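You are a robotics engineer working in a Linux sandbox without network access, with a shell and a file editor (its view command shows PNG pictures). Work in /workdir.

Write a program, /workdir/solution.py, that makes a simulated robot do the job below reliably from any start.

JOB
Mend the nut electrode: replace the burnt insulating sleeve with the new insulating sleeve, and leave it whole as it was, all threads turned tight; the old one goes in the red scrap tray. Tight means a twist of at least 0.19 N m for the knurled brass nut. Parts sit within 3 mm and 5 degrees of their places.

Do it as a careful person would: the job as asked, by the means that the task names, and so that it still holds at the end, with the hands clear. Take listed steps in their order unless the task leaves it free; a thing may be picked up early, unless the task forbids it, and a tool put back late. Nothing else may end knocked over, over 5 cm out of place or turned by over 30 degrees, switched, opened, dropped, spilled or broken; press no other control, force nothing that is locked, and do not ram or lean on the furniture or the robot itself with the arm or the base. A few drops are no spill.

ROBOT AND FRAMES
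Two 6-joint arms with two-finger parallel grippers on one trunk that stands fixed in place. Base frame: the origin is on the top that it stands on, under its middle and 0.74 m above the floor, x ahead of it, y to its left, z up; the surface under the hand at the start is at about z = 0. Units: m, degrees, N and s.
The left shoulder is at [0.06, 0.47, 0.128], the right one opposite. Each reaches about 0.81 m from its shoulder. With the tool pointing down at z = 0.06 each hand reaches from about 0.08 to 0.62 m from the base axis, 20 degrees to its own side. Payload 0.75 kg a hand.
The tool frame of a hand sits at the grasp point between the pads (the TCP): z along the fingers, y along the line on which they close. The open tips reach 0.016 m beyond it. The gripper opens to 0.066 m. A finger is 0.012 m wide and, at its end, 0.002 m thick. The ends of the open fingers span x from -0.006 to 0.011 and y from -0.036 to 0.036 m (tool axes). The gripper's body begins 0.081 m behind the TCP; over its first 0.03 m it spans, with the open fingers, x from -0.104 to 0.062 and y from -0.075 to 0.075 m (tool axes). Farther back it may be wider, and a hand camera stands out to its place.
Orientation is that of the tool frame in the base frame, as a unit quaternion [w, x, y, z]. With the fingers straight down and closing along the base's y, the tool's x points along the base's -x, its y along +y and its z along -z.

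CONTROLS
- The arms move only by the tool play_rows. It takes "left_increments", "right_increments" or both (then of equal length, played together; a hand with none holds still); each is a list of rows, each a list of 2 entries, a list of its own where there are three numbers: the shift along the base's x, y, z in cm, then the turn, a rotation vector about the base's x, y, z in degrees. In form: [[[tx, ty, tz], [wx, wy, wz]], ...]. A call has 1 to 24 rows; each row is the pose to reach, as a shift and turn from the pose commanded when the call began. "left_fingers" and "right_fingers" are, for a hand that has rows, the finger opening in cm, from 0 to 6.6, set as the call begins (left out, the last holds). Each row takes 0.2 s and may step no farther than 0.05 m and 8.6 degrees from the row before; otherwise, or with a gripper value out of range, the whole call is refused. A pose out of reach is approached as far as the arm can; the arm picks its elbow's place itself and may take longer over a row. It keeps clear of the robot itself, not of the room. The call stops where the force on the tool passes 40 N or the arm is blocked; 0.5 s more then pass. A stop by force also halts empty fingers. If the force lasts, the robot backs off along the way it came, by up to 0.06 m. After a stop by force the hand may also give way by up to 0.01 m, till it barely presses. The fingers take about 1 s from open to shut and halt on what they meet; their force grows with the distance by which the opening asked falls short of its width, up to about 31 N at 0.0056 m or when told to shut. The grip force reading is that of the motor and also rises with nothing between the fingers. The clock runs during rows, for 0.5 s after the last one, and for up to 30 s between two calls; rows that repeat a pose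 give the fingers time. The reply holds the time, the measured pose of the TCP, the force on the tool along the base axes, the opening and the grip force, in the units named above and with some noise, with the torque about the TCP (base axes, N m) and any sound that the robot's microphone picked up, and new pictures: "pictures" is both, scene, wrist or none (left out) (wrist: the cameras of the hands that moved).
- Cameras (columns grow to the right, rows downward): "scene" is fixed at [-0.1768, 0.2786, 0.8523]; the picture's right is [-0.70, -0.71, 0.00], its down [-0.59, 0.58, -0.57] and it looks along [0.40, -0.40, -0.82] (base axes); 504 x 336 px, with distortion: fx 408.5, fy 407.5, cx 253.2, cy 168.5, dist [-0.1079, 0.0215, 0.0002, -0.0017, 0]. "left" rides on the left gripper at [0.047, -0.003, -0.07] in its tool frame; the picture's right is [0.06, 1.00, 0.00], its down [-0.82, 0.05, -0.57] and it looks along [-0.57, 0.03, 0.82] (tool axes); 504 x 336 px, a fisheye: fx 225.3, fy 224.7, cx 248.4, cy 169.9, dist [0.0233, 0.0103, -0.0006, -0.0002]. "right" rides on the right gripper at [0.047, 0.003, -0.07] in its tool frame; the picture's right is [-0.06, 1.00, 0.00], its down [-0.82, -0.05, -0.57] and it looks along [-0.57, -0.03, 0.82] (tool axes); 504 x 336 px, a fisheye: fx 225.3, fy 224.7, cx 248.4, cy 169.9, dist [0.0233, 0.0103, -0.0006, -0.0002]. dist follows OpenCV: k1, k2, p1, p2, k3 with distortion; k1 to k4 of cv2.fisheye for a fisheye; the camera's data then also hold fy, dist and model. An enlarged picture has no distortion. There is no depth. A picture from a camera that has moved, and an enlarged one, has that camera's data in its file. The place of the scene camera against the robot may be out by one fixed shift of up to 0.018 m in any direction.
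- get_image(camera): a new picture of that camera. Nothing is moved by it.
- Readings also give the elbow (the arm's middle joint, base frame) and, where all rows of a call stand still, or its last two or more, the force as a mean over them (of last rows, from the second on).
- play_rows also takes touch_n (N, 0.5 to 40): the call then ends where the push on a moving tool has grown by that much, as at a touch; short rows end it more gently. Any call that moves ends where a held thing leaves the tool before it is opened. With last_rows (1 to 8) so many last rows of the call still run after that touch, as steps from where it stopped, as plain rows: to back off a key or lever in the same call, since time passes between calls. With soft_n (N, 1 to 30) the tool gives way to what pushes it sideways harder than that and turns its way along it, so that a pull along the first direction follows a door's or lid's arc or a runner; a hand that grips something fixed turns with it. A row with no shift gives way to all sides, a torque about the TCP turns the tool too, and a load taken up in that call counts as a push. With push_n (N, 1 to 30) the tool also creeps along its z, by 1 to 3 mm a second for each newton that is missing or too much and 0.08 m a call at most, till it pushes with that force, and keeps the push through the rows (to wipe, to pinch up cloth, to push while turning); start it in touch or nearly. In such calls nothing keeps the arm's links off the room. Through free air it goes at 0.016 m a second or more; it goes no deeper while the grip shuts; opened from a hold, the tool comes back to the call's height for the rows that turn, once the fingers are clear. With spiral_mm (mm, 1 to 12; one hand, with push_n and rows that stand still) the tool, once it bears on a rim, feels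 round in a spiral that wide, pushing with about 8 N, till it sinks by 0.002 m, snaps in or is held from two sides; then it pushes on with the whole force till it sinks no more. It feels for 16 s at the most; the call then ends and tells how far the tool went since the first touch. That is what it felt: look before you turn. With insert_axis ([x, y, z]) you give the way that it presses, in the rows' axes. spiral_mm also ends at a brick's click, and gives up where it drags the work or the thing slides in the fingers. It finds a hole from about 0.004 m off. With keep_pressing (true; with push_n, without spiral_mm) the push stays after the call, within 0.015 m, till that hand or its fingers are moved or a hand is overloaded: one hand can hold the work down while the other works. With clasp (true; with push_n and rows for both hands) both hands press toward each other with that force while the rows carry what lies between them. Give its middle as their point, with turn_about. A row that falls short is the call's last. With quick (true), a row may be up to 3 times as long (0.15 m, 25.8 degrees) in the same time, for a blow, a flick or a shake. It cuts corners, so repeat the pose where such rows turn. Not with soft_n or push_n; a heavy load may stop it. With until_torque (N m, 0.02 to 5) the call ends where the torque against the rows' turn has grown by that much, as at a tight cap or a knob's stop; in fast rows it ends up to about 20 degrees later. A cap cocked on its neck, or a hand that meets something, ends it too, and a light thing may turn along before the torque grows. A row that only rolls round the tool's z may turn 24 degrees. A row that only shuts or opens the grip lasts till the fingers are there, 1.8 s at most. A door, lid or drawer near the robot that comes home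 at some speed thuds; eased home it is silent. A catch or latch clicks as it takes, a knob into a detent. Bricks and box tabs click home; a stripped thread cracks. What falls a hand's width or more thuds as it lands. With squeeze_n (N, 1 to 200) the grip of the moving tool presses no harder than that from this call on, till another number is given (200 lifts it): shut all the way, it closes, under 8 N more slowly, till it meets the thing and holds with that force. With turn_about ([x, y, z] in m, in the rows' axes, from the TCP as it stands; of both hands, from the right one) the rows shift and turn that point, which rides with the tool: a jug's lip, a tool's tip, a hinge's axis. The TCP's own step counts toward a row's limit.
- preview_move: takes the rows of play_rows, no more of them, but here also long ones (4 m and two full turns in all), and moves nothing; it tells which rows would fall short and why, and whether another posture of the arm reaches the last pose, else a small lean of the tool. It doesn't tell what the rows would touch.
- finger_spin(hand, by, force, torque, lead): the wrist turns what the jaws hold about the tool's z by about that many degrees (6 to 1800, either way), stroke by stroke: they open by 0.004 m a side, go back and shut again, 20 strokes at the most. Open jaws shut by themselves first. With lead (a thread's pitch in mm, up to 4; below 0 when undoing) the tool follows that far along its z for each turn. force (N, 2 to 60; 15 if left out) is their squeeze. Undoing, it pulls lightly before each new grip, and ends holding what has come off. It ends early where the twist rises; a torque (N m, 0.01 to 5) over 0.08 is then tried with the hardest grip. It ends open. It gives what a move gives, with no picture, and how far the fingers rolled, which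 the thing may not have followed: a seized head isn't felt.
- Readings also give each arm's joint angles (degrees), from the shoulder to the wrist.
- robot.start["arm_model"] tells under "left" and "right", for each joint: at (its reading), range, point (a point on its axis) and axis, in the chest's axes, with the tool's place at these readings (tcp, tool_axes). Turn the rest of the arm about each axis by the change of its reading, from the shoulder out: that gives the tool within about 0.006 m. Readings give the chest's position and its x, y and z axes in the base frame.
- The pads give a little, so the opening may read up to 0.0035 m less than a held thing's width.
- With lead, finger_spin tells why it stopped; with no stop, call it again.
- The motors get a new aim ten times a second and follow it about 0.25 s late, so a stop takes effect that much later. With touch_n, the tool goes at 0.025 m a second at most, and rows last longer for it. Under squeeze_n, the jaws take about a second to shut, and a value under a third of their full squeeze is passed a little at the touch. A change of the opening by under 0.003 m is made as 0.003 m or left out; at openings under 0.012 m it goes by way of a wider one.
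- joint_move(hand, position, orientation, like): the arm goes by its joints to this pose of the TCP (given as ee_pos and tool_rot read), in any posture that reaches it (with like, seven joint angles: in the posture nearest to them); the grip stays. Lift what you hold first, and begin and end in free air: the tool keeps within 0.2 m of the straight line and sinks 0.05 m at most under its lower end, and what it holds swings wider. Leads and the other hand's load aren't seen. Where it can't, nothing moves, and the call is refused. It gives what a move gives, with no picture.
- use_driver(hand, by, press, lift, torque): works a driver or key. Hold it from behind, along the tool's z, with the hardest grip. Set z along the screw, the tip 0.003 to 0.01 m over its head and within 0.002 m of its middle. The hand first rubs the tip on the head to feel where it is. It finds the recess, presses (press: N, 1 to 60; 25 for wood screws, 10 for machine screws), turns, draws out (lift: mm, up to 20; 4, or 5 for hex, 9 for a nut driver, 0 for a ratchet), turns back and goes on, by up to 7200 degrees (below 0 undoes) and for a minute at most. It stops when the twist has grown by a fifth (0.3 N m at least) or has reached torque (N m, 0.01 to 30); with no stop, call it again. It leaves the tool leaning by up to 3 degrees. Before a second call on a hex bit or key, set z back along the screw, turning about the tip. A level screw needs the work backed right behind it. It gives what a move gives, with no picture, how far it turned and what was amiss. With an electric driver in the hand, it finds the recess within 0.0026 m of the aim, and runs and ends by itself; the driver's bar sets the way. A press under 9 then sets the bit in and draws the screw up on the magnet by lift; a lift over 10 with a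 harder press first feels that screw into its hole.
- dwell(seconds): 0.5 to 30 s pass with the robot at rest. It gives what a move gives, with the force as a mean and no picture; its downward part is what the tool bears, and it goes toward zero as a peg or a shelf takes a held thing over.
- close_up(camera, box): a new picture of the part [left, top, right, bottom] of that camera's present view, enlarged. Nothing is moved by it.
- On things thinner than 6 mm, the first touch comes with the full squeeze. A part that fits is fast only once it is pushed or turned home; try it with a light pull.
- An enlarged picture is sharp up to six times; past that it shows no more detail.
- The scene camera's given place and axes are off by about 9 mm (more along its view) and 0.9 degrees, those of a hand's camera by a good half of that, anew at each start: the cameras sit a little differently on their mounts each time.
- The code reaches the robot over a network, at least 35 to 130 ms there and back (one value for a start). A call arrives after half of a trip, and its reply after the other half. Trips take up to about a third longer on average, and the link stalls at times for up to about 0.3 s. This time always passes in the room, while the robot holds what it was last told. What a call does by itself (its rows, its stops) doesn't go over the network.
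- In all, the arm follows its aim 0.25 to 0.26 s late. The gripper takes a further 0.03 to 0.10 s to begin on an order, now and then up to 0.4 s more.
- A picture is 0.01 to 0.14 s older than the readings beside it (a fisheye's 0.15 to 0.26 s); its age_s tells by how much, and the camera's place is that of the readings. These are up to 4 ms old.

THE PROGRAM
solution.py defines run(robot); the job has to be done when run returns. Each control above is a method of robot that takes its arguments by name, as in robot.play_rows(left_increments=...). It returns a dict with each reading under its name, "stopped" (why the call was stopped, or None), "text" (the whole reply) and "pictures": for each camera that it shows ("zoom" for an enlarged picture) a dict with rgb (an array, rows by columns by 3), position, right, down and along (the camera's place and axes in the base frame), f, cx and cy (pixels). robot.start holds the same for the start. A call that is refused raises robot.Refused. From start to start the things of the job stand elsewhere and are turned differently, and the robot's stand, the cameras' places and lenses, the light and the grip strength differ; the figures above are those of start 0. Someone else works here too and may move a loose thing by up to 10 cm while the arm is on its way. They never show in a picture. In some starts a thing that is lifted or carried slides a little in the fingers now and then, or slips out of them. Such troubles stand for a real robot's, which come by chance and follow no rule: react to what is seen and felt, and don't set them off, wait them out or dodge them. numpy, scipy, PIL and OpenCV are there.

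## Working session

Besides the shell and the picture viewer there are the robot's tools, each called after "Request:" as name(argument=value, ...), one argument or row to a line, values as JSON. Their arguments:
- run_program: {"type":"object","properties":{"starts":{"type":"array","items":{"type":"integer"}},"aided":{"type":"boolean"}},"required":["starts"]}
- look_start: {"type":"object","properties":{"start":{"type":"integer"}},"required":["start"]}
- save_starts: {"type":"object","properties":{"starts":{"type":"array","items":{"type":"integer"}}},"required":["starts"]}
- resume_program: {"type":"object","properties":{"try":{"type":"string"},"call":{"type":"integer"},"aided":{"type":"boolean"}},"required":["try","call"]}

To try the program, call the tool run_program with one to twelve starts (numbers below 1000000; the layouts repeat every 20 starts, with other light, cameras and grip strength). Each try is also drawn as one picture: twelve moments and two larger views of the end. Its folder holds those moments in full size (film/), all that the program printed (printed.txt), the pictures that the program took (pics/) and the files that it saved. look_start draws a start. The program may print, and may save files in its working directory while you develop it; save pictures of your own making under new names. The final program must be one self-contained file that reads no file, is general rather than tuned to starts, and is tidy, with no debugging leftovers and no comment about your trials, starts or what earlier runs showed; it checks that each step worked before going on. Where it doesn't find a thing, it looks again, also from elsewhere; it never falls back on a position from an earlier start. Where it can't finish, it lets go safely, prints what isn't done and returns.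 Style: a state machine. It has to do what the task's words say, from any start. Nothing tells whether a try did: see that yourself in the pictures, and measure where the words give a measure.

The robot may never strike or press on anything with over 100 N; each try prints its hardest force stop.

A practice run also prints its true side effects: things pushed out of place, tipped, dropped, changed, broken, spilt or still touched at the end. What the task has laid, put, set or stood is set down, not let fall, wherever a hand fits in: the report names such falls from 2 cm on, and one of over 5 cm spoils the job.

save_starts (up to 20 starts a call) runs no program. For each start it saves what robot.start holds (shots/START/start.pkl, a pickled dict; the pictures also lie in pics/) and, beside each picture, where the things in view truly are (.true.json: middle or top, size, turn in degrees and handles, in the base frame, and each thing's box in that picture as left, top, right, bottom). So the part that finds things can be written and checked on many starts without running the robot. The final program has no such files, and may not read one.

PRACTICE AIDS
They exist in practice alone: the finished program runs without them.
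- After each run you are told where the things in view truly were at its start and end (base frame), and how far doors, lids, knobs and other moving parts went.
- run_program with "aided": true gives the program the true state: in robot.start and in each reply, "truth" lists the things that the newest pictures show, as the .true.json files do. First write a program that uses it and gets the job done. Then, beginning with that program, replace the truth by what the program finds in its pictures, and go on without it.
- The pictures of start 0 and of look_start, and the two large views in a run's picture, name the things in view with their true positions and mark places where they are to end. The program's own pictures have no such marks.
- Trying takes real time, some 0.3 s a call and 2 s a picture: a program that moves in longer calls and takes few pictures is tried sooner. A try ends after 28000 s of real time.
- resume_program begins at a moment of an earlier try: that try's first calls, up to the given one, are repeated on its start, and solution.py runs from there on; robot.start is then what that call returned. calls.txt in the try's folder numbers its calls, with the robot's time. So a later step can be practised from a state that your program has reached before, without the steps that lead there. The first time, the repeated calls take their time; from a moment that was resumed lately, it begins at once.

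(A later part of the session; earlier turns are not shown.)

View /workdir/runs/004_start1/film.png

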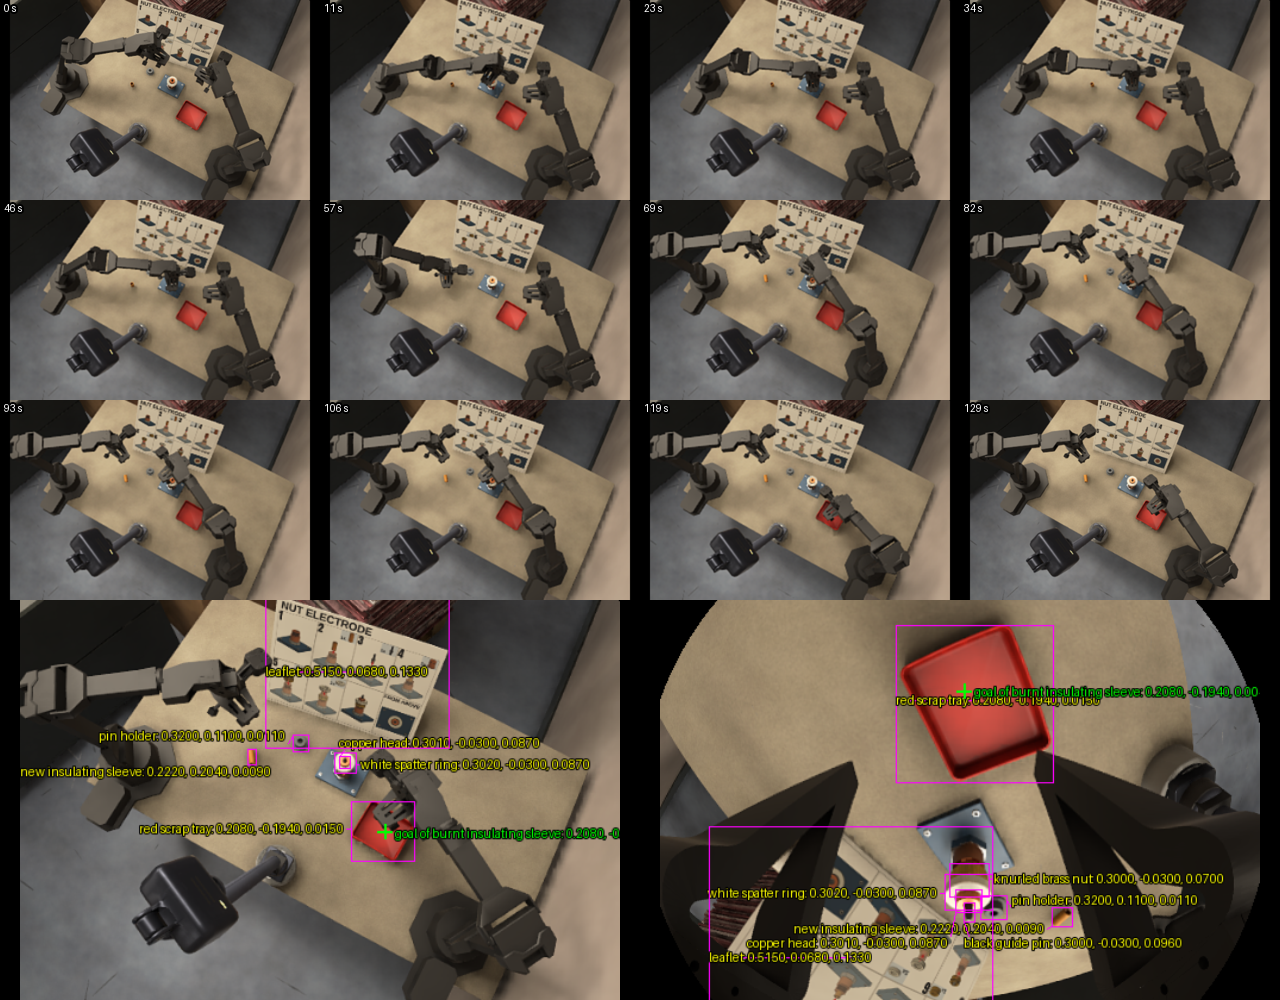

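```bash
cd /workdir; cat runs/004_start*/printed.txt; cat > dev/t2.py <<'EOF'
import pickle, numpy as np, cv2,sys
for run in ('004_start8','004_start1'):
    L=pickle.load(open(f'runs/{run}/log.pkl','rb'))
    prev={}
    for i,(n,k,r,c) in enumerate(L):
        for t in r.get('truth',[]):
            key=(t.get('centre'),t['yaw'])
            if t['name'] in prev and prev[t['name']]!=key and t['name']!='scrap': print(run,i,n,t['name'],key, {h:np.round(c[h][0],3).tolist() for h in c})
            prev[t['name']]=key
        if n=='play_rows':
            ex=[l for l in r['text'].split('\n') if not any(l.startswith(a) for a in ('time','left_','right_','chest','left joints','right joints','stops so','hardest'))]
            if ex: print(i,ex)
EOF
python3 dev/t2.py | cut -c1-250
```

```text
22 ['left hand out of reach, approached as far as the arm can: row 2 (row 2: joint 5 at its end (1 is at the shoulder); short by 0.013 m and 0.0 degrees)']
93 ['right hand out of reach, approached as far as the arm can: row 2 (row 2: the arm is stretched; short by 0.021 m and 0.0 degrees)']
95 ['right hand out of reach, approached as far as the arm can: row 1 (row 1: the arm is stretched; short by 0.023 m and 0.0 degrees)']
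004_start8 103 play_rows black guide pin ([0.251, 0.019, 0.097], -97.0) {'left': [0.25, 0.25, 0.3], 'right': [0.3, 0.02, 0.2]}
004_start8 103 play_rows copper head ([0.251, 0.019, 0.087], -91.0) {'left': [0.25, 0.25, 0.3], 'right': [0.3, 0.02, 0.2]}
004_start8 103 play_rows white spatter ring ([0.253, 0.014, 0.104], -147.0) {'left': [0.25, 0.25, 0.3], 'right': [0.3, 0.02, 0.2]}
004_start8 105 play_rows black guide pin ([0.251, 0.019, 0.096], -95.0) {'left': [0.25, 0.25, 0.3], 'right': [0.25, 0.02, 0.2]}
004_start8 105 play_rows copper head ([0.251, 0.019, 0.087], -90.0) {'left': [0.25, 0.25, 0.3], 'right': [0.25, 0.02, 0.2]}
004_start8 105 play_rows white spatter ring ([0.256, 0.019, 0.103], -90.0) {'left': [0.25, 0.25, 0.3], 'right': [0.25, 0.02, 0.2]}
004_start8 107 play_rows black guide pin ([0.25, 0.02, 0.096], -95.0) {'left': [0.25, 0.25, 0.3], 'right': [0.2, 0.02, 0.2]}
004_start8 107 play_rows copper head ([0.249, 0.02, 0.087], -96.0) {'left': [0.25, 0.25, 0.3], 'right': [0.2, 0.02, 0.2]}
004_start8 107 play_rows white spatter ring ([0.25, 0.017, 0.104], -123.0) {'left': [0.25, 0.25, 0.3], 'right': [0.2, 0.02, 0.2]}
004_start8 117 play_rows black guide pin ([0.25, 0.02, 0.096], -96.0) {'left': [0.25, 0.25, 0.3], 'right': [0.25, 0.02, 0.2]}
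004_start8 117 play_rows copper head ([0.249, 0.02, 0.087], -98.0) {'left': [0.25, 0.25, 0.3], 'right': [0.25, 0.02, 0.2]}
004_start8 117 play_rows white spatter ring ([0.25, 0.02, 0.087], -126.0) {'left': [0.25, 0.25, 0.3], 'right': [0.25, 0.02, 0.2]}
004_start8 135 play_rows red scrap tray ([0.161, -0.175, 0.015], -114.0) {'left': [0.25, 0.25, 0.3], 'right': [0.17, -0.2, 0.1]}
12 ['left hand out of reach, approached as far as the arm can: row 3 (row 3: the arm is stretched; short by 0.002 m and 7.0 degrees)']
18 ['left hand out of reach, approached as far as the arm can: row 2 (row 2: the arm is stretched; short by 0.02 m and 0.0 degrees)']
20 ['left hand out of reach, approached as far as the arm can: row 1 (row 1: the arm is stretched; short by 0.021 m and 0.0 degrees)']
22 ['left hand out of reach, approached as far as the arm can: row 1 (row 1: the arm is stretched; short by 0.023 m and 0.0 degrees)']
004_start1 28 play_rows black guide pin ([0.301, -0.032, 0.096], -90.0) {'left': [0.3, -0.03, 0.15], 'right': [0.25, -0.25, 0.3]}
004_start1 28 play_rows copper head ([0.301, -0.031, 0.087], -90.0) {'left': [0.3, -0.03, 0.15], 'right': [0.25, -0.25, 0.3]}
004_start1 30 play_rows black guide pin ([0.3, -0.03, 0.096], -91.0) {'left': [0.35, -0.03, 0.2], 'right': [0.25, -0.25, 0.3]}
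004_start1 30 play_rows copper head ([0.301, -0.03, 0.087], -90.0) {'left': [0.35, -0.03, 0.2], 'right': [0.25, -0.25, 0.3]}
004_start1 30 play_rows white spatter ring ([0.302, -0.03, 0.087], -84.0) {'left': [0.35, -0.03, 0.2], 'right': [0.25, -0.25, 0.3]}
004_start1 31 close_up copper head ([0.301, -0.031, 0.087], -90.0) {'left': [0.35, -0.03, 0.2], 'right': [0.25, -0.25, 0.3]}
004_start1 32 play_rows copper head ([0.301, -0.03, 0.087], -90.0) {'left': [0.3, -0.03, 0.2], 'right': [0.25, -0.25, 0.3]}
004_start1 32 play_rows white spatter ring ([0.302, -0.03, 0.087], -83.0) {'left': [0.3, -0.03, 0.2], 'right': [0.25, -0.25, 0.3]}
004_start1 34 play_rows black guide pin ([0.3, -0.031, 0.096], -91.0) {'left': [0.25, -0.03, 0.2], 'right': [0.25, -0.25, 0.3]}
004_start1 34 play_rows copper head ([0.3, -0.031, 0.087], -86.0) {'left': [0.25, -0.03, 0.2], 'right': [0.25, -0.25, 0.3]}
004_start1 34 play_rows white spatter ring ([0.299, -0.032, 0.087], -65.0) {'left': [0.25, -0.03, 0.2], 'right': [0.25, -0.25, 0.3]}
004_start1 36 play_rows copper head ([0.3, -0.031, 0.087], -89.0) {'left': [0.3, -0.03, 0.2], 'right': [0.25, -0.25, 0.3]}
004_start1 36 play_rows white spatter ring ([0.301, -0.031, 0.087], -71.0) {'left': [0.3, -0.03, 0.2], 'right': [0.25, -0.25, 0.3]}
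004_start1 38 play_rows white spatter ring ([0.301, -0.031, 0.087], -76.0) {'left': [0.3, 0.07, 0.2], 'right': [0.25, -0.25, 0.3]}
004_start1 40 play_rows black guide pin ([0.3, -0.03, 0.096], -91.0) {'left': [0.3, -0.03, 0.2], 'right': [0.25, -0.25, 0.3]}
004_start1 40 play_rows copper head ([0.301, -0.031, 0.087], -89.0) {'left': [0.3, -0.03, 0.2], 'right': [0.25, -0.25, 0.3]}
004_start1 40 play_rows white spatter ring ([0.301, -0.031, 0.087], -51.0) {'left': [0.3, -0.03, 0.2], 'right': [0.25, -0.25, 0.3]}
004_start1 42 play_rows copper head ([0.3, -0.031, 0.087], -89.0) {'left': [0.3, -0.07, 0.2], 'right': [0.25, -0.25, 0.3]}
004_start1 42 play_rows white spatter ring ([0.299, -0.031, 0.087], -53.0) {'left': [0.3, -0.07, 0.2], 'right': [0.25, -0.25, 0.3]}
004_start1 44 play_rows white spatter ring ([0.299, -0.032, 0.087], -53.0) {'left': [0.3, -0.03, 0.2], 'right': [0.25, -0.25, 0.3]}
004_start1 46 play_rows copper head ([0.301, -0.031, 0.087], -89.0) {'left': [0.3, -0.03, 0.2], 'right': [0.25, -0.25, 0.3]}
004_start1 46 play_rows white spatter ring ([0.302, -0.031, 0.087], -50.0) {'left': [0.3, -0.03, 0.2], 'right': [0.25, -0.25, 0.3]}
004_start1 54 play_rows copper head ([0.301, -0.03, 0.087], -89.0) {'left': [0.3, -0.03, 0.2], 'right': [0.25, -0.25, 0.3]}
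004_start1 54 play_rows white spatter ring ([0.302, -0.03, 0.087], -50.0) {'left': [0.3, -0.03, 0.2], 'right': [0.25, -0.25, 0.3]}
004_start1 56 play_rows white spatter ring ([0.302, -0.03, 0.087], -49.0) {'left': [0.3, -0.03, 0.2], 'right': [0.25, -0.25, 0.3]}
004_start1 58 play_rows copper head ([0.301, -0.03, 0.087], -90.0) {'left': [0.3, -0.03, 0.2], 'right': [0.25, -0.25, 0.3]}
004_start1 62 play_rows new insulating sleeve ([0.205, 0.183, 0.019], 107.0) {'left': [0.22, 0.2, 0.1], 'right': [0.25, -0.25, 0.3]}
004_start1 65 play_rows new insulating sleeve ([0.206, 0.184, 0.019], 107.0) {'left': [0.22, 0.2, 0.1], 'right': [0.25, -0.25, 0.3]}
004_start1 67 play_rows new insulating sleeve ([0.224, 0.2, 0.019], 114.0) {'left': [0.22, 0.2, 0.1], 'right': [0.25, -0.25, 0.3]}
67 ['stopped in row 1 (left hand): the force on the tool passed its limit at 41 N (the readings are from after the stop); the commanded pose is now the measured one']
004_start1 69 play_rows new insulating sleeve ([0.222, 0.204, 0.009], 129.0) {'left': [0.22, 0.2, 0.1], 'right': [0.25, -0.25, 0.3]}
95 ['right hand out of reach, approached as far as the arm can: row 1 (row 1: the arm is stretched; short by 0.009 m and 0.0 degrees)']
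```

```bash
cd /workdir; cat > dev/t2.py <<'EOF'
import pickle, numpy as np, cv2,sys
for run,h,rg in (('004_start1','left',range(2,64)),):
    L=pickle.load(open(f'runs/{run}/log.pkl','rb'))
    for i in rg:
        n,k,r,c=L[i]
        if n=='play_rows': print(i,np.round(c[h][0],3),np.round((r[h+'_ee_pos']-c[h][0])*1000,1),r[h+'_joint angles'])
EOF
python3 dev/t2.py | cut -c1-250; python3 - <<'EOF'
import pickle,cv2,numpy as np
L=pickle.load(open('/workdir/runs/004_start8/log.pkl','rb'))
ims=[cv2.resize(r['pictures']['zoom']['rgb'][:,:,::-1],(252,252),interpolation=cv2.INTER_AREA) for n,k,r,c in L if n=='close_up' and k['camera']=='left']
ims=ims[:14]+ims[22:29:2]+ims[30:]+[ims[0]*0]
cv2.imwrite('/tmp/a.png',np.vstack([np.hstack(ims[i:i+6]) for i in range(0,24,6)]))
EOF
```

```text
2 [ 0.3  -0.03  0.17] [ 0.9  4.1 -2.7] [64.3, 49.1, 0.0, 23.9, -0.4, 107.5, 94.0]
4 [ 0.3  -0.03  0.17] [  0.7   1.1 -12.6] [64.3, 50.5, 0.0, 23.1, 0.0, 107.3, 64.7]
6 [ 0.3  -0.03  0.17] [-0.8  0.7 -7. ] [64.3, 50.6, 0.0, 22.0, 0.4, 108.1, 34.9]
8 [ 0.3  -0.03  0.17] [-2.2  1.3 -0.6] [64.1, 52.5, 0.0, 16.9, 1.1, 111.4, 4.8]
10 [ 0.3  -0.03  0.17] [-3.   1.1 -0.1] [64.1, 53.9, 0.0, 14.0, 1.4, 113.0, -25.2]
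12 [ 0.3  -0.03  0.17] [-2.6  1.6 -4.1] [64.1, 54.9, 0.0, 12.7, 1.3, 113.8, -40.2]
14 [ 0.3  -0.03  0.17] [ -2.8   3.2 -12.5] [64.1, 56.2, 0.0, 11.9, 1.1, 114.9, -70.0]
16 [ 0.3  -0.03  0.15] [ -2.2   2.7 -13.7] [64.1, 47.0, 0.0, 34.0, 1.1, 100.5, 11.6]
18 [ 0.3  -0.03  0.2 ] [ -3.    5.2 -23.2] [64.1, 50.8, 0.0, 18.7, 1.0, 111.3, 11.8]
20 [ 0.3  -0.03  0.25] [ -2.6   4.5 -66.7] [64.1, 52.7, 0.0, 13.6, 1.0, 113.8, 11.8]
22 [ 0.3  -0.03  0.3 ] [  -2.7    5.1 -118.5] [64.1, 53.0, 0.0, 13.4, 1.0, 114.0, 11.8]
24 [ 0.3  -0.03  0.25] [  -3.7    5.8 -126.6] [64.1, 44.5, 0.0, 41.1, 1.1, 95.6, 11.9]
26 [ 0.3  -0.03  0.2 ] [  -4.9    8.6 -127.3] [64.0, 44.0, 0.0, 51.7, 1.1, 85.7, 11.9]
28 [ 0.3  -0.03  0.15] [ -2.1   3.3 -98.3] [64.0, 43.2, 0.0, 57.4, 1.1, 77.5, 11.8]
30 [ 0.35 -0.03  0.2 ] [ -40.8   -4.  -132.2] [63.0, 51.7, 0.0, 38.2, 2.1, 93.0, 7.6]
32 [ 0.3  -0.03  0.2 ] [  -3.4    9.4 -127. ] [63.9, 44.0, 0.0, 51.6, 1.1, 85.8, 11.4]
34 [ 0.25 -0.03  0.2 ] [  -1.7    9.9 -125.3] [68.7, 38.6, 0.0, 61.1, 0.9, 81.6, 16.2]
36 [ 0.3  -0.03  0.2 ] [  -4.3   11.1 -115.4] [63.9, 42.2, 0.0, 52.8, 1.0, 85.5, 12.0]
38 [0.3  0.07 0.2 ] [  -5.     8.2 -121.3] [58.6, 24.3, 0.0, 84.9, 1.0, 72.0, 6.2]
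40 [ 0.3  -0.03  0.2 ] [  -4.6   11.  -115.8] [63.9, 42.2, 0.0, 52.8, 1.1, 85.6, 11.4]
42 [ 0.3  -0.07  0.2 ] [  -2.1   11.3 -118.1] [65.5, 58.2, 0.0, 23.0, 1.0, 99.7, 13.3]
44 [ 0.3  -0.03  0.2 ] [  -5.8    7.9 -127. ] [64.2, 44.0, 0.0, 51.7, 1.0, 85.7, 12.1]
46 [ 0.3  -0.03  0.2 ] [  -4.1   11.8 -119.6] [65.8, 63.2, 0.0, 14.4, -4.6, 115.6, 12.5]
48 [ 0.3  -0.03  0.2 ] [  -5.6    8.4 -126.2] [63.8, 42.0, 0.0, 55.1, 1.9, 82.3, 11.9]
50 [ 0.3  -0.03  0.2 ] [  -6.5    9.3 -126. ] [61.3, 31.9, 0.0, 74.6, 10.3, 60.5, 5.4]
52 [ 0.3  -0.03  0.2 ] [  -4.9   11.8 -115.7] [63.6, 40.5, 0.0, 56.0, 1.9, 82.5, 11.0]
54 [ 0.3  -0.03  0.2 ] [  -6.3   10.9 -116.3] [59.1, 47.7, 0.0, 44.3, 14.8, 94.5, 8.0]
56 [ 0.3  -0.03  0.2 ] [  -5.1   10.  -126.7] [63.6, 41.9, 0.0, 55.6, 2.1, 82.2, 11.0]
58 [ 0.3  -0.03  0.2 ] [  -5.    10.5 -127.3] [68.7, 37.1, 0.0, 65.3, -12.4, 72.2, 19.0]
60 [ 0.3  -0.03  0.2 ] [  -5.9   12.1 -116.4] [63.7, 40.3, 0.0, 56.5, 1.7, 82.1, 11.7]
62 [0.22 0.2  0.1 ] [  7.2 -28.5 -81.2] [59.7, 5.8, 0.0, 127.4, 3.1, 37.2, 2.9]
63 [0.22 0.2  0.1 ] [  7.1 -28.2 -81.3] [59.6, 5.7, 0.0, 127.4, 3.2, 37.1, 2.9]
```

View /tmp/a.png

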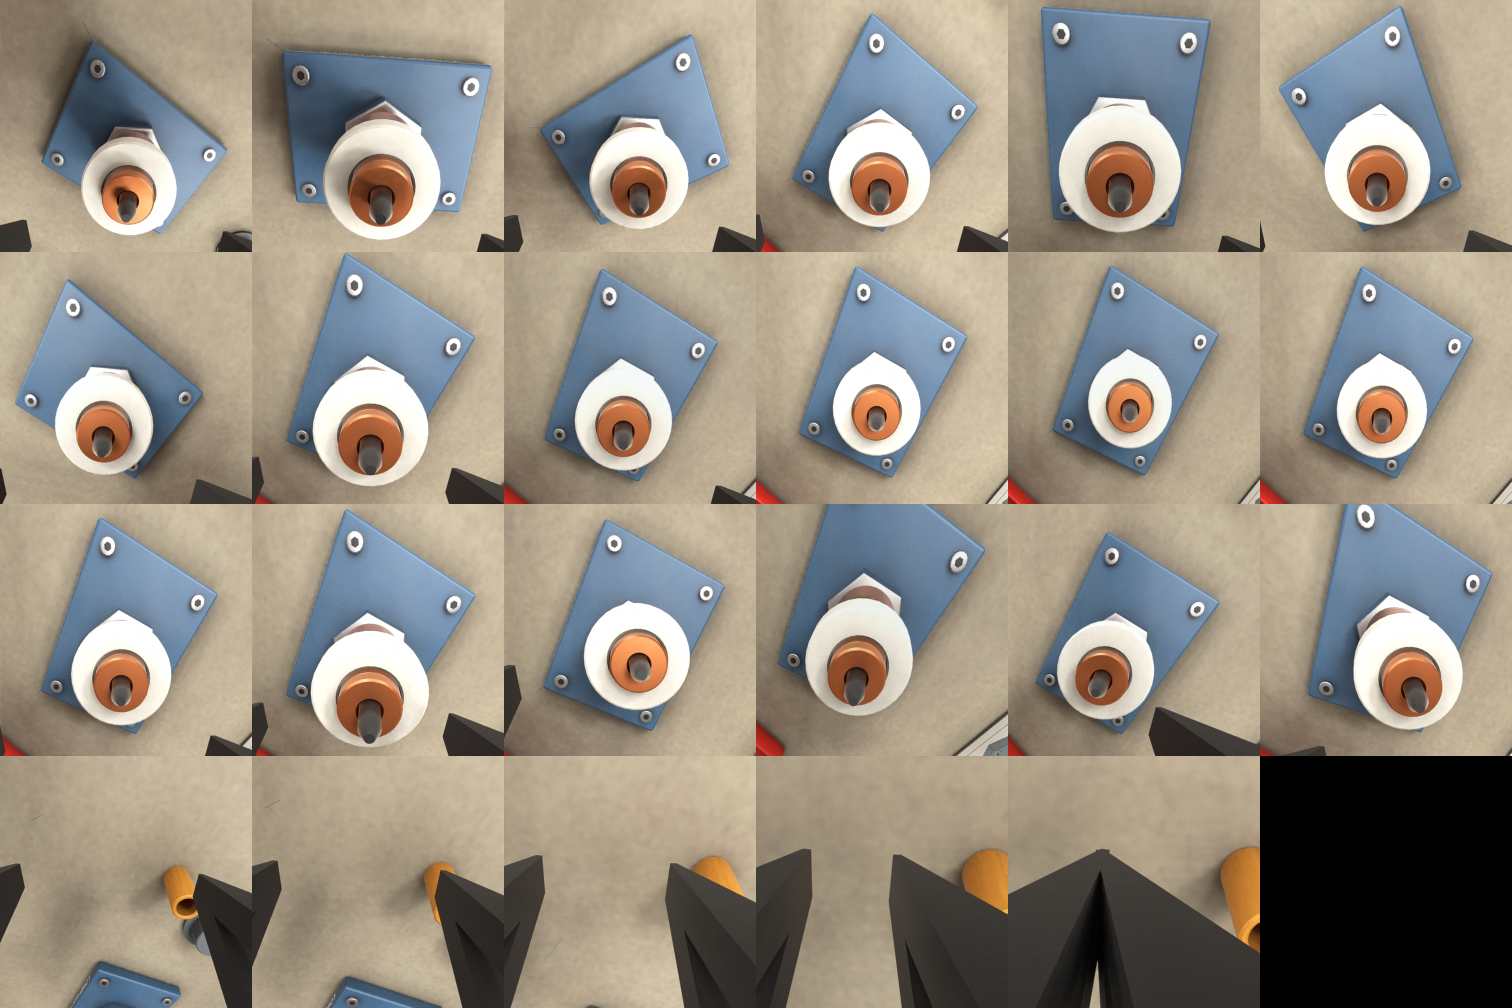

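```bash
cd /workdir; cat > dev/t3.py <<'EOF'
import pickle, numpy as np, cv2,sys
from scipy.optimize import least_squares
from scipy.spatial.transform import Rotation as Rot
np.set_printoptions(precision=4, suppress=True, linewidth=160)
def axes(p):
    U,_,V=np.linalg.svd(np.array([p['right'],p['down'],p['along']]).T); return U@V
def screws(rgb):
    im=cv2.GaussianBlur(rgb.astype(np.float32),(0,0),0.8)
    b=(im[...,2]-im[...,0])/(im.sum(2)+20)
    m=(b>0.06).astype(np.uint8)
    cs,hi=cv2.findContours(m,cv2.RETR_CCOMP,cv2.CHAIN_APPROX_NONE)
    out=[]
    for c,hh in zip(cs,hi[0]):
        if hh[3]>=0 and 80<cv2.contourArea(c)<2500:
            (cx,cy),(a,bb),_=cv2.fitEllipse(c)
            # dark socket centroid
            mm=np.zeros(m.shape,np.uint8); cv2.ellipse(mm,((cx,cy),(a*0.72,bb*0.72),_),1,-1)
            g=im.sum(2); v=g[mm>0]; lo,hi2=np.percentile(v,[10,85])
            w=np.clip((hi2-g)/(hi2-lo)*2-0.5,0,1)*mm
            ys,xs=np.nonzero(w)
            out.append((np.average(xs,weights=w[ys,xs]),np.average(ys,weights=w[ys,xs]),cx,cy,max(a,bb)))
    return np.array(out)
L=pickle.load(open('runs/004_start8/log.pkl','rb'))
E=np.array([0.25,0.02,0])
obs=[]
for i,(n,k,r,c) in enumerate(L):
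    if n=='close_up' and k['tag']=='plate':
        z=r['pictures']['zoom']; s=screws(z['rgb']); R=axes(z); t=z['position']
        if len(s)<3: continue
        P=np.array([[a*0.035,b*0.05,0.014] for a,b in((1,1),(1,-1),(-1,-1),(-1,1))])
        q=(P+E-t)@R; u=q[:,:2]/q[:,2:]*z['f']+[z['cx'],z['cy']]
        d=s[:,:2].mean(0)
        idx=[np.argmin(np.linalg.norm(u-p[:2],axis=1)) for p in s]
        if len(set(idx))<len(idx): continue
        obs.append((i,k['camera'],z,R,t,s,idx,L[i-1][2][k['camera']+'_joint angles']))
print(len(obs),[len(o[5]) for o in obs])
sg=np.array(((1,1),(1,-1),(-1,-1),(-1,1)))
def res(x):
    out=[]
    for j,(i,h,z,R,t,s,idx,_) in enumerate(obs):
        v=x[3+6*j:9+6*j]; P=np.c_[sg*x[:2],np.ones(4)*0.014][idx]+E
        q=(P-t-v[3:])@(Rot.from_rotvec(v[:3]).as_matrix()@R); u=q[:,:2]/q[:,2:]*z['f']+[z['cx'],z['cy']]
        out+=list((u-s[:,:2]).ravel()); out+=list(v[3:]*5)+list(v[:3]*0.5)
    return np.array(out+[x[2]])
x=least_squares(res,np.r_[0.035,0.05,0,np.zeros(6*len(obs))],x_scale=0.01).x
print(x[:2],np.abs(res(x)).max())
for j,o in enumerate(obs):
    v=x[3+6*j:9+6*j]; print(o[0],o[1],len(o[5]),np.round(np.degrees(v[:3]),2),np.round(v[3:]*1000,1),o[7])
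EOF
python3 dev/t3.py
```

```text
47 [3, 4, 3, 3, 3, 3, 3, 3, 4, 4, 4, 3, 3, 3, 3, 3, 3, 3, 3, 3, 3, 3, 3, 3, 3, 3, 3, 3, 4, 3, 3, 3, 3, 3, 3, 3, 3, 3, 3, 3, 3, 3, 3, 3, 3, 3, 3]
[0.0346 0.0499] 0.6054438964411588
3 left 3 [-4.75  2.79 -0.47] [ 8.8 13.7  0.9] [67.4, 26.2, 0.0, 64.2, -0.9, 90.4, 97.3]
5 left 4 [-0.75 -0.61 -0.25] [-1.9 -1.8 -2.1] [67.4, 26.4, 0.0, 63.9, -0.5, 89.5, 67.6]
7 left 3 [-3.03 -2.36 -0.42] [-6.2  6.9 -4.7] [67.3, 26.4, 0.0, 64.0, 0.2, 89.6, 37.2]
9 left 3 [-1.48 -1.05 -0.29] [ 0.9 -0.8 -3. ] [67.1, 26.5, 0.0, 63.9, 0.6, 90.2, 7.2]
13 left 3 [-4.18  2.29 -0.32] [14.2  4.5 -6.4] [66.8, 27.1, 0.0, 63.0, 1.2, 91.4, -53.0]
15 left 3 [-4.91  1.78 -0.03] [10.2  6.2 -6.2] [66.8, 27.9, 0.0, 61.6, 0.8, 92.7, -82.6]
17 left 3 [-1.61 -1.02 -0.33] [ 1.4 -1.2 -3.9] [66.8, 27.9, 0.0, 66.8, 1.0, 86.3, -0.6]
19 left 3 [-1.46 -0.6  -0.27] [ 3.2 -1.3 -2.9] [66.8, 27.9, 0.0, 57.9, 1.0, 95.9, -0.5]
21 left 4 [-1.06 -0.68 -0.13] [ 3.3 -3.  -1.7] [66.8, 30.1, 0.0, 42.4, 0.9, 108.0, -0.4]
23 left 4 [-1.21 -0.39 -0.04] [ 4.7 -2.7 -2.1] [66.8, 39.3, 0.0, 17.9, 0.9, 123.3, -0.1]
25 left 4 [-1.21 -0.56 -0.19] [ 3.4 -2.3 -1.9] [66.8, 29.8, 0.0, 46.8, 0.9, 104.6, -0.1]
27 left 3 [-1.47 -0.67 -0.3 ] [ 2.8 -1.4 -2.9] [66.8, 27.5, 0.0, 60.4, 0.9, 93.2, -0.1]
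29 left 3 [-1.66 -0.99 -0.32] [ 1.4 -0.9 -3.7] [66.8, 27.2, 0.0, 69.9, 0.9, 83.6, -0.1]
31 left 3 [-2.7  -0.01 -0.31] [ 7.2  4.6 -4.8] [61.8, 31.8, 0.0, 51.8, 0.9, 97.0, -5.0]
33 left 3 [-1.57 -0.81 -0.3 ] [ 2.2 -0.8 -3. ] [66.8, 27.0, 0.0, 60.9, 0.9, 93.2, -0.5]
35 left 3 [1.91 2.55 0.17] [ 14.1 -16.6   3.3] [72.5, 23.0, 0.0, 67.2, 0.9, 90.8, 5.2]
37 left 3 [-1.88 -1.19 -0.27] [ 0.6  0.5 -3.3] [67.0, 25.5, 0.0, 62.5, 0.9, 92.7, 0.2]
39 left 3 [-1.29 -1.1  -0.34] [ 2.1  0.1 -2.6] [61.3, 8.0, 0.0, 88.3, 0.9, 84.5, -5.8]
41 left 3 [-1.48 -0.58 -0.31] [ 3.3 -1.3 -2.6] [66.5, 25.6, 0.0, 62.4, 0.9, 92.7, -0.6]
43 left 3 [-1.35 -0.36 -0.26] [ 4.  -2.3 -2.8] [68.4, 36.4, 0.0, 43.9, 0.9, 100.2, 1.4]
45 left 3 [-1.66 -1.04 -0.26] [ 1.2 -0.5 -3.2] [67.0, 27.5, 0.0, 60.4, 0.9, 93.2, 0.1]
47 left 3 [-1.23 -0.79 -0.34] [ 1.3 -1.  -2.7] [68.9, 40.7, 0.0, 37.5, -4.8, 116.3, 0.4]
49 left 3 [-1.38 -1.   -0.27] [ 1.8 -1.3 -2.9] [67.1, 27.5, 0.0, 60.3, 0.7, 93.4, 0.1]
53 left 3 [-1.41 -0.6  -0.27] [ 3.3 -1.4 -2.7] [66.5, 25.9, 0.0, 61.5, 1.0, 93.2, -0.1]
55 left 3 [-1.08  5.15 -0.09] [26.4 -2.2 -7.2] [61.6, 31.7, 0.0, 53.4, 14.3, 102.4, -2.9]
57 left 3 [-1.37 -0.75 -0.25] [ 2.5 -2.  -2.7] [66.8, 27.9, 0.0, 59.5, 1.1, 94.1, -0.3]
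61 left 3 [-1.52 -0.92 -0.27] [ 1.7 -1.3 -2.9] [67.0, 26.0, 0.0, 61.4, 0.8, 93.1, 0.0]
76 right 3 [-1.49 -3.05 -0.72] [-9.4 10.4  1.9] [69.0, 35.8, 0.0, 47.6, -0.8, 96.8, 98.5]
78 right 4 [-0.24 -2.36 -0.65] [-5.9  2.9  3.6] [69.0, 36.1, 0.0, 47.2, -0.4, 96.5, 69.3]
80 right 3 [-3.88  0.41 -0.85] [ 7.3 15.9  5.6] [69.0, 36.1, 0.0, 47.2, 0.1, 96.4, 39.4]
82 right 3 [-3.18  2.22 -0.53] [17.7 11.9  6.5] [68.7, 36.2, 0.0, 47.3, 1.0, 96.9, 8.7]
86 right 3 [ 1.89  0.78 -0.62] [16.4 -5.6  3.4] [68.5, 38.0, 0.0, 44.1, 1.2, 99.6, -51.1]
88 right 3 [ 2.08 -0.12 -0.83] [13.4 -3.7  4.1] [68.5, 38.9, 0.0, 42.4, 1.0, 100.8, -81.1]
90 right 3 [-2.12  0.21 -0.33] [8.6 6.9 5.5] [68.5, 37.6, 0.0, 50.6, 1.1, 93.3, 1.1]
92 right 3 [-2.51  2.1  -0.93] [20.1 10.7  5.8] [68.5, 38.9, 0.0, 36.5, 1.1, 105.1, 1.2]
94 right 3 [-0.91 -0.88 -1.74] [5.2 5.1 3.6] [68.5, 47.2, 0.0, 14.7, 1.2, 118.6, 1.5]
96 right 3 [-1.14 -0.82 -1.8 ] [5.3 5.5 4.9] [68.4, 47.2, 0.0, 14.7, 1.2, 118.6, 1.5]
98 right 3 [-2.57  1.96 -0.55] [17.6  9.3  5.5] [68.4, 38.1, 0.0, 44.0, 1.3, 99.4, 1.6]
100 right 3 [-2.1  -0.   -0.15] [6.8 6.  5.5] [68.4, 36.9, 0.0, 55.4, 1.3, 89.2, 1.5]
106 right 3 [-1.54 -0.75 -0.15] [4.6 4.1 4.6] [68.2, 36.7, 0.0, 55.8, 1.3, 89.1, 0.8]
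108 right 3 [ 1.77 -4.67 -0.11] [-8.7 -5.5  0.1] [73.6, 32.8, 0.0, 61.9, 1.0, 86.6, 6.2]
118 right 3 [-2.1   0.24 -0.15] [8.  6.5 5.5] [68.4, 36.7, 0.0, 55.4, 1.1, 89.4, 1.4]
122 right 3 [-1.68 -0.59 -0.15] [5.  4.7 5.3] [68.5, 36.8, 0.0, 55.4, 1.0, 89.2, 1.5]
126 right 3 [-2.36  1.72 -0.06] [13.2  7.4  5.3] [68.1, 35.3, 0.0, 56.1, 1.1, 89.1, 1.0]
130 right 3 [-1.88  0.13 -0.11] [7.4 5.  5. ] [68.1, 36.8, 0.0, 55.4, 1.4, 89.2, 0.9]
132 right 3 [-3.35  2.85  0.24] [15.1 12.6 10.2] [73.7, 32.5, 0.0, 63.9, -13.3, 80.7, 8.1]
134 right 3 [-3.16  2.51 -0.02] [16.2  9.8  6.1] [68.4, 34.9, 0.0, 56.7, 0.8, 88.6, 1.4]
```

```bash
cd /workdir; python3 - <<'EOF'
import pickle,cv2,numpy as np
L=pickle.load(open('/workdir/runs/004_start8/log.pkl','rb'))
a=L[5][2]['pictures']['zoom']['rgb'][:,:,::-1]
b=cv2.imread('runs/002_start8/pics/006_zoom.png')[20:330,90:400]
cv2.imwrite('/tmp/a.png',np.hstack([cv2.resize(a,(900,900),interpolation=cv2.INTER_CUBIC),cv2.resize(b,(900,900),interpolation=cv2.INTER_CUBIC)]))
EOF
```

```text
(no output)
```

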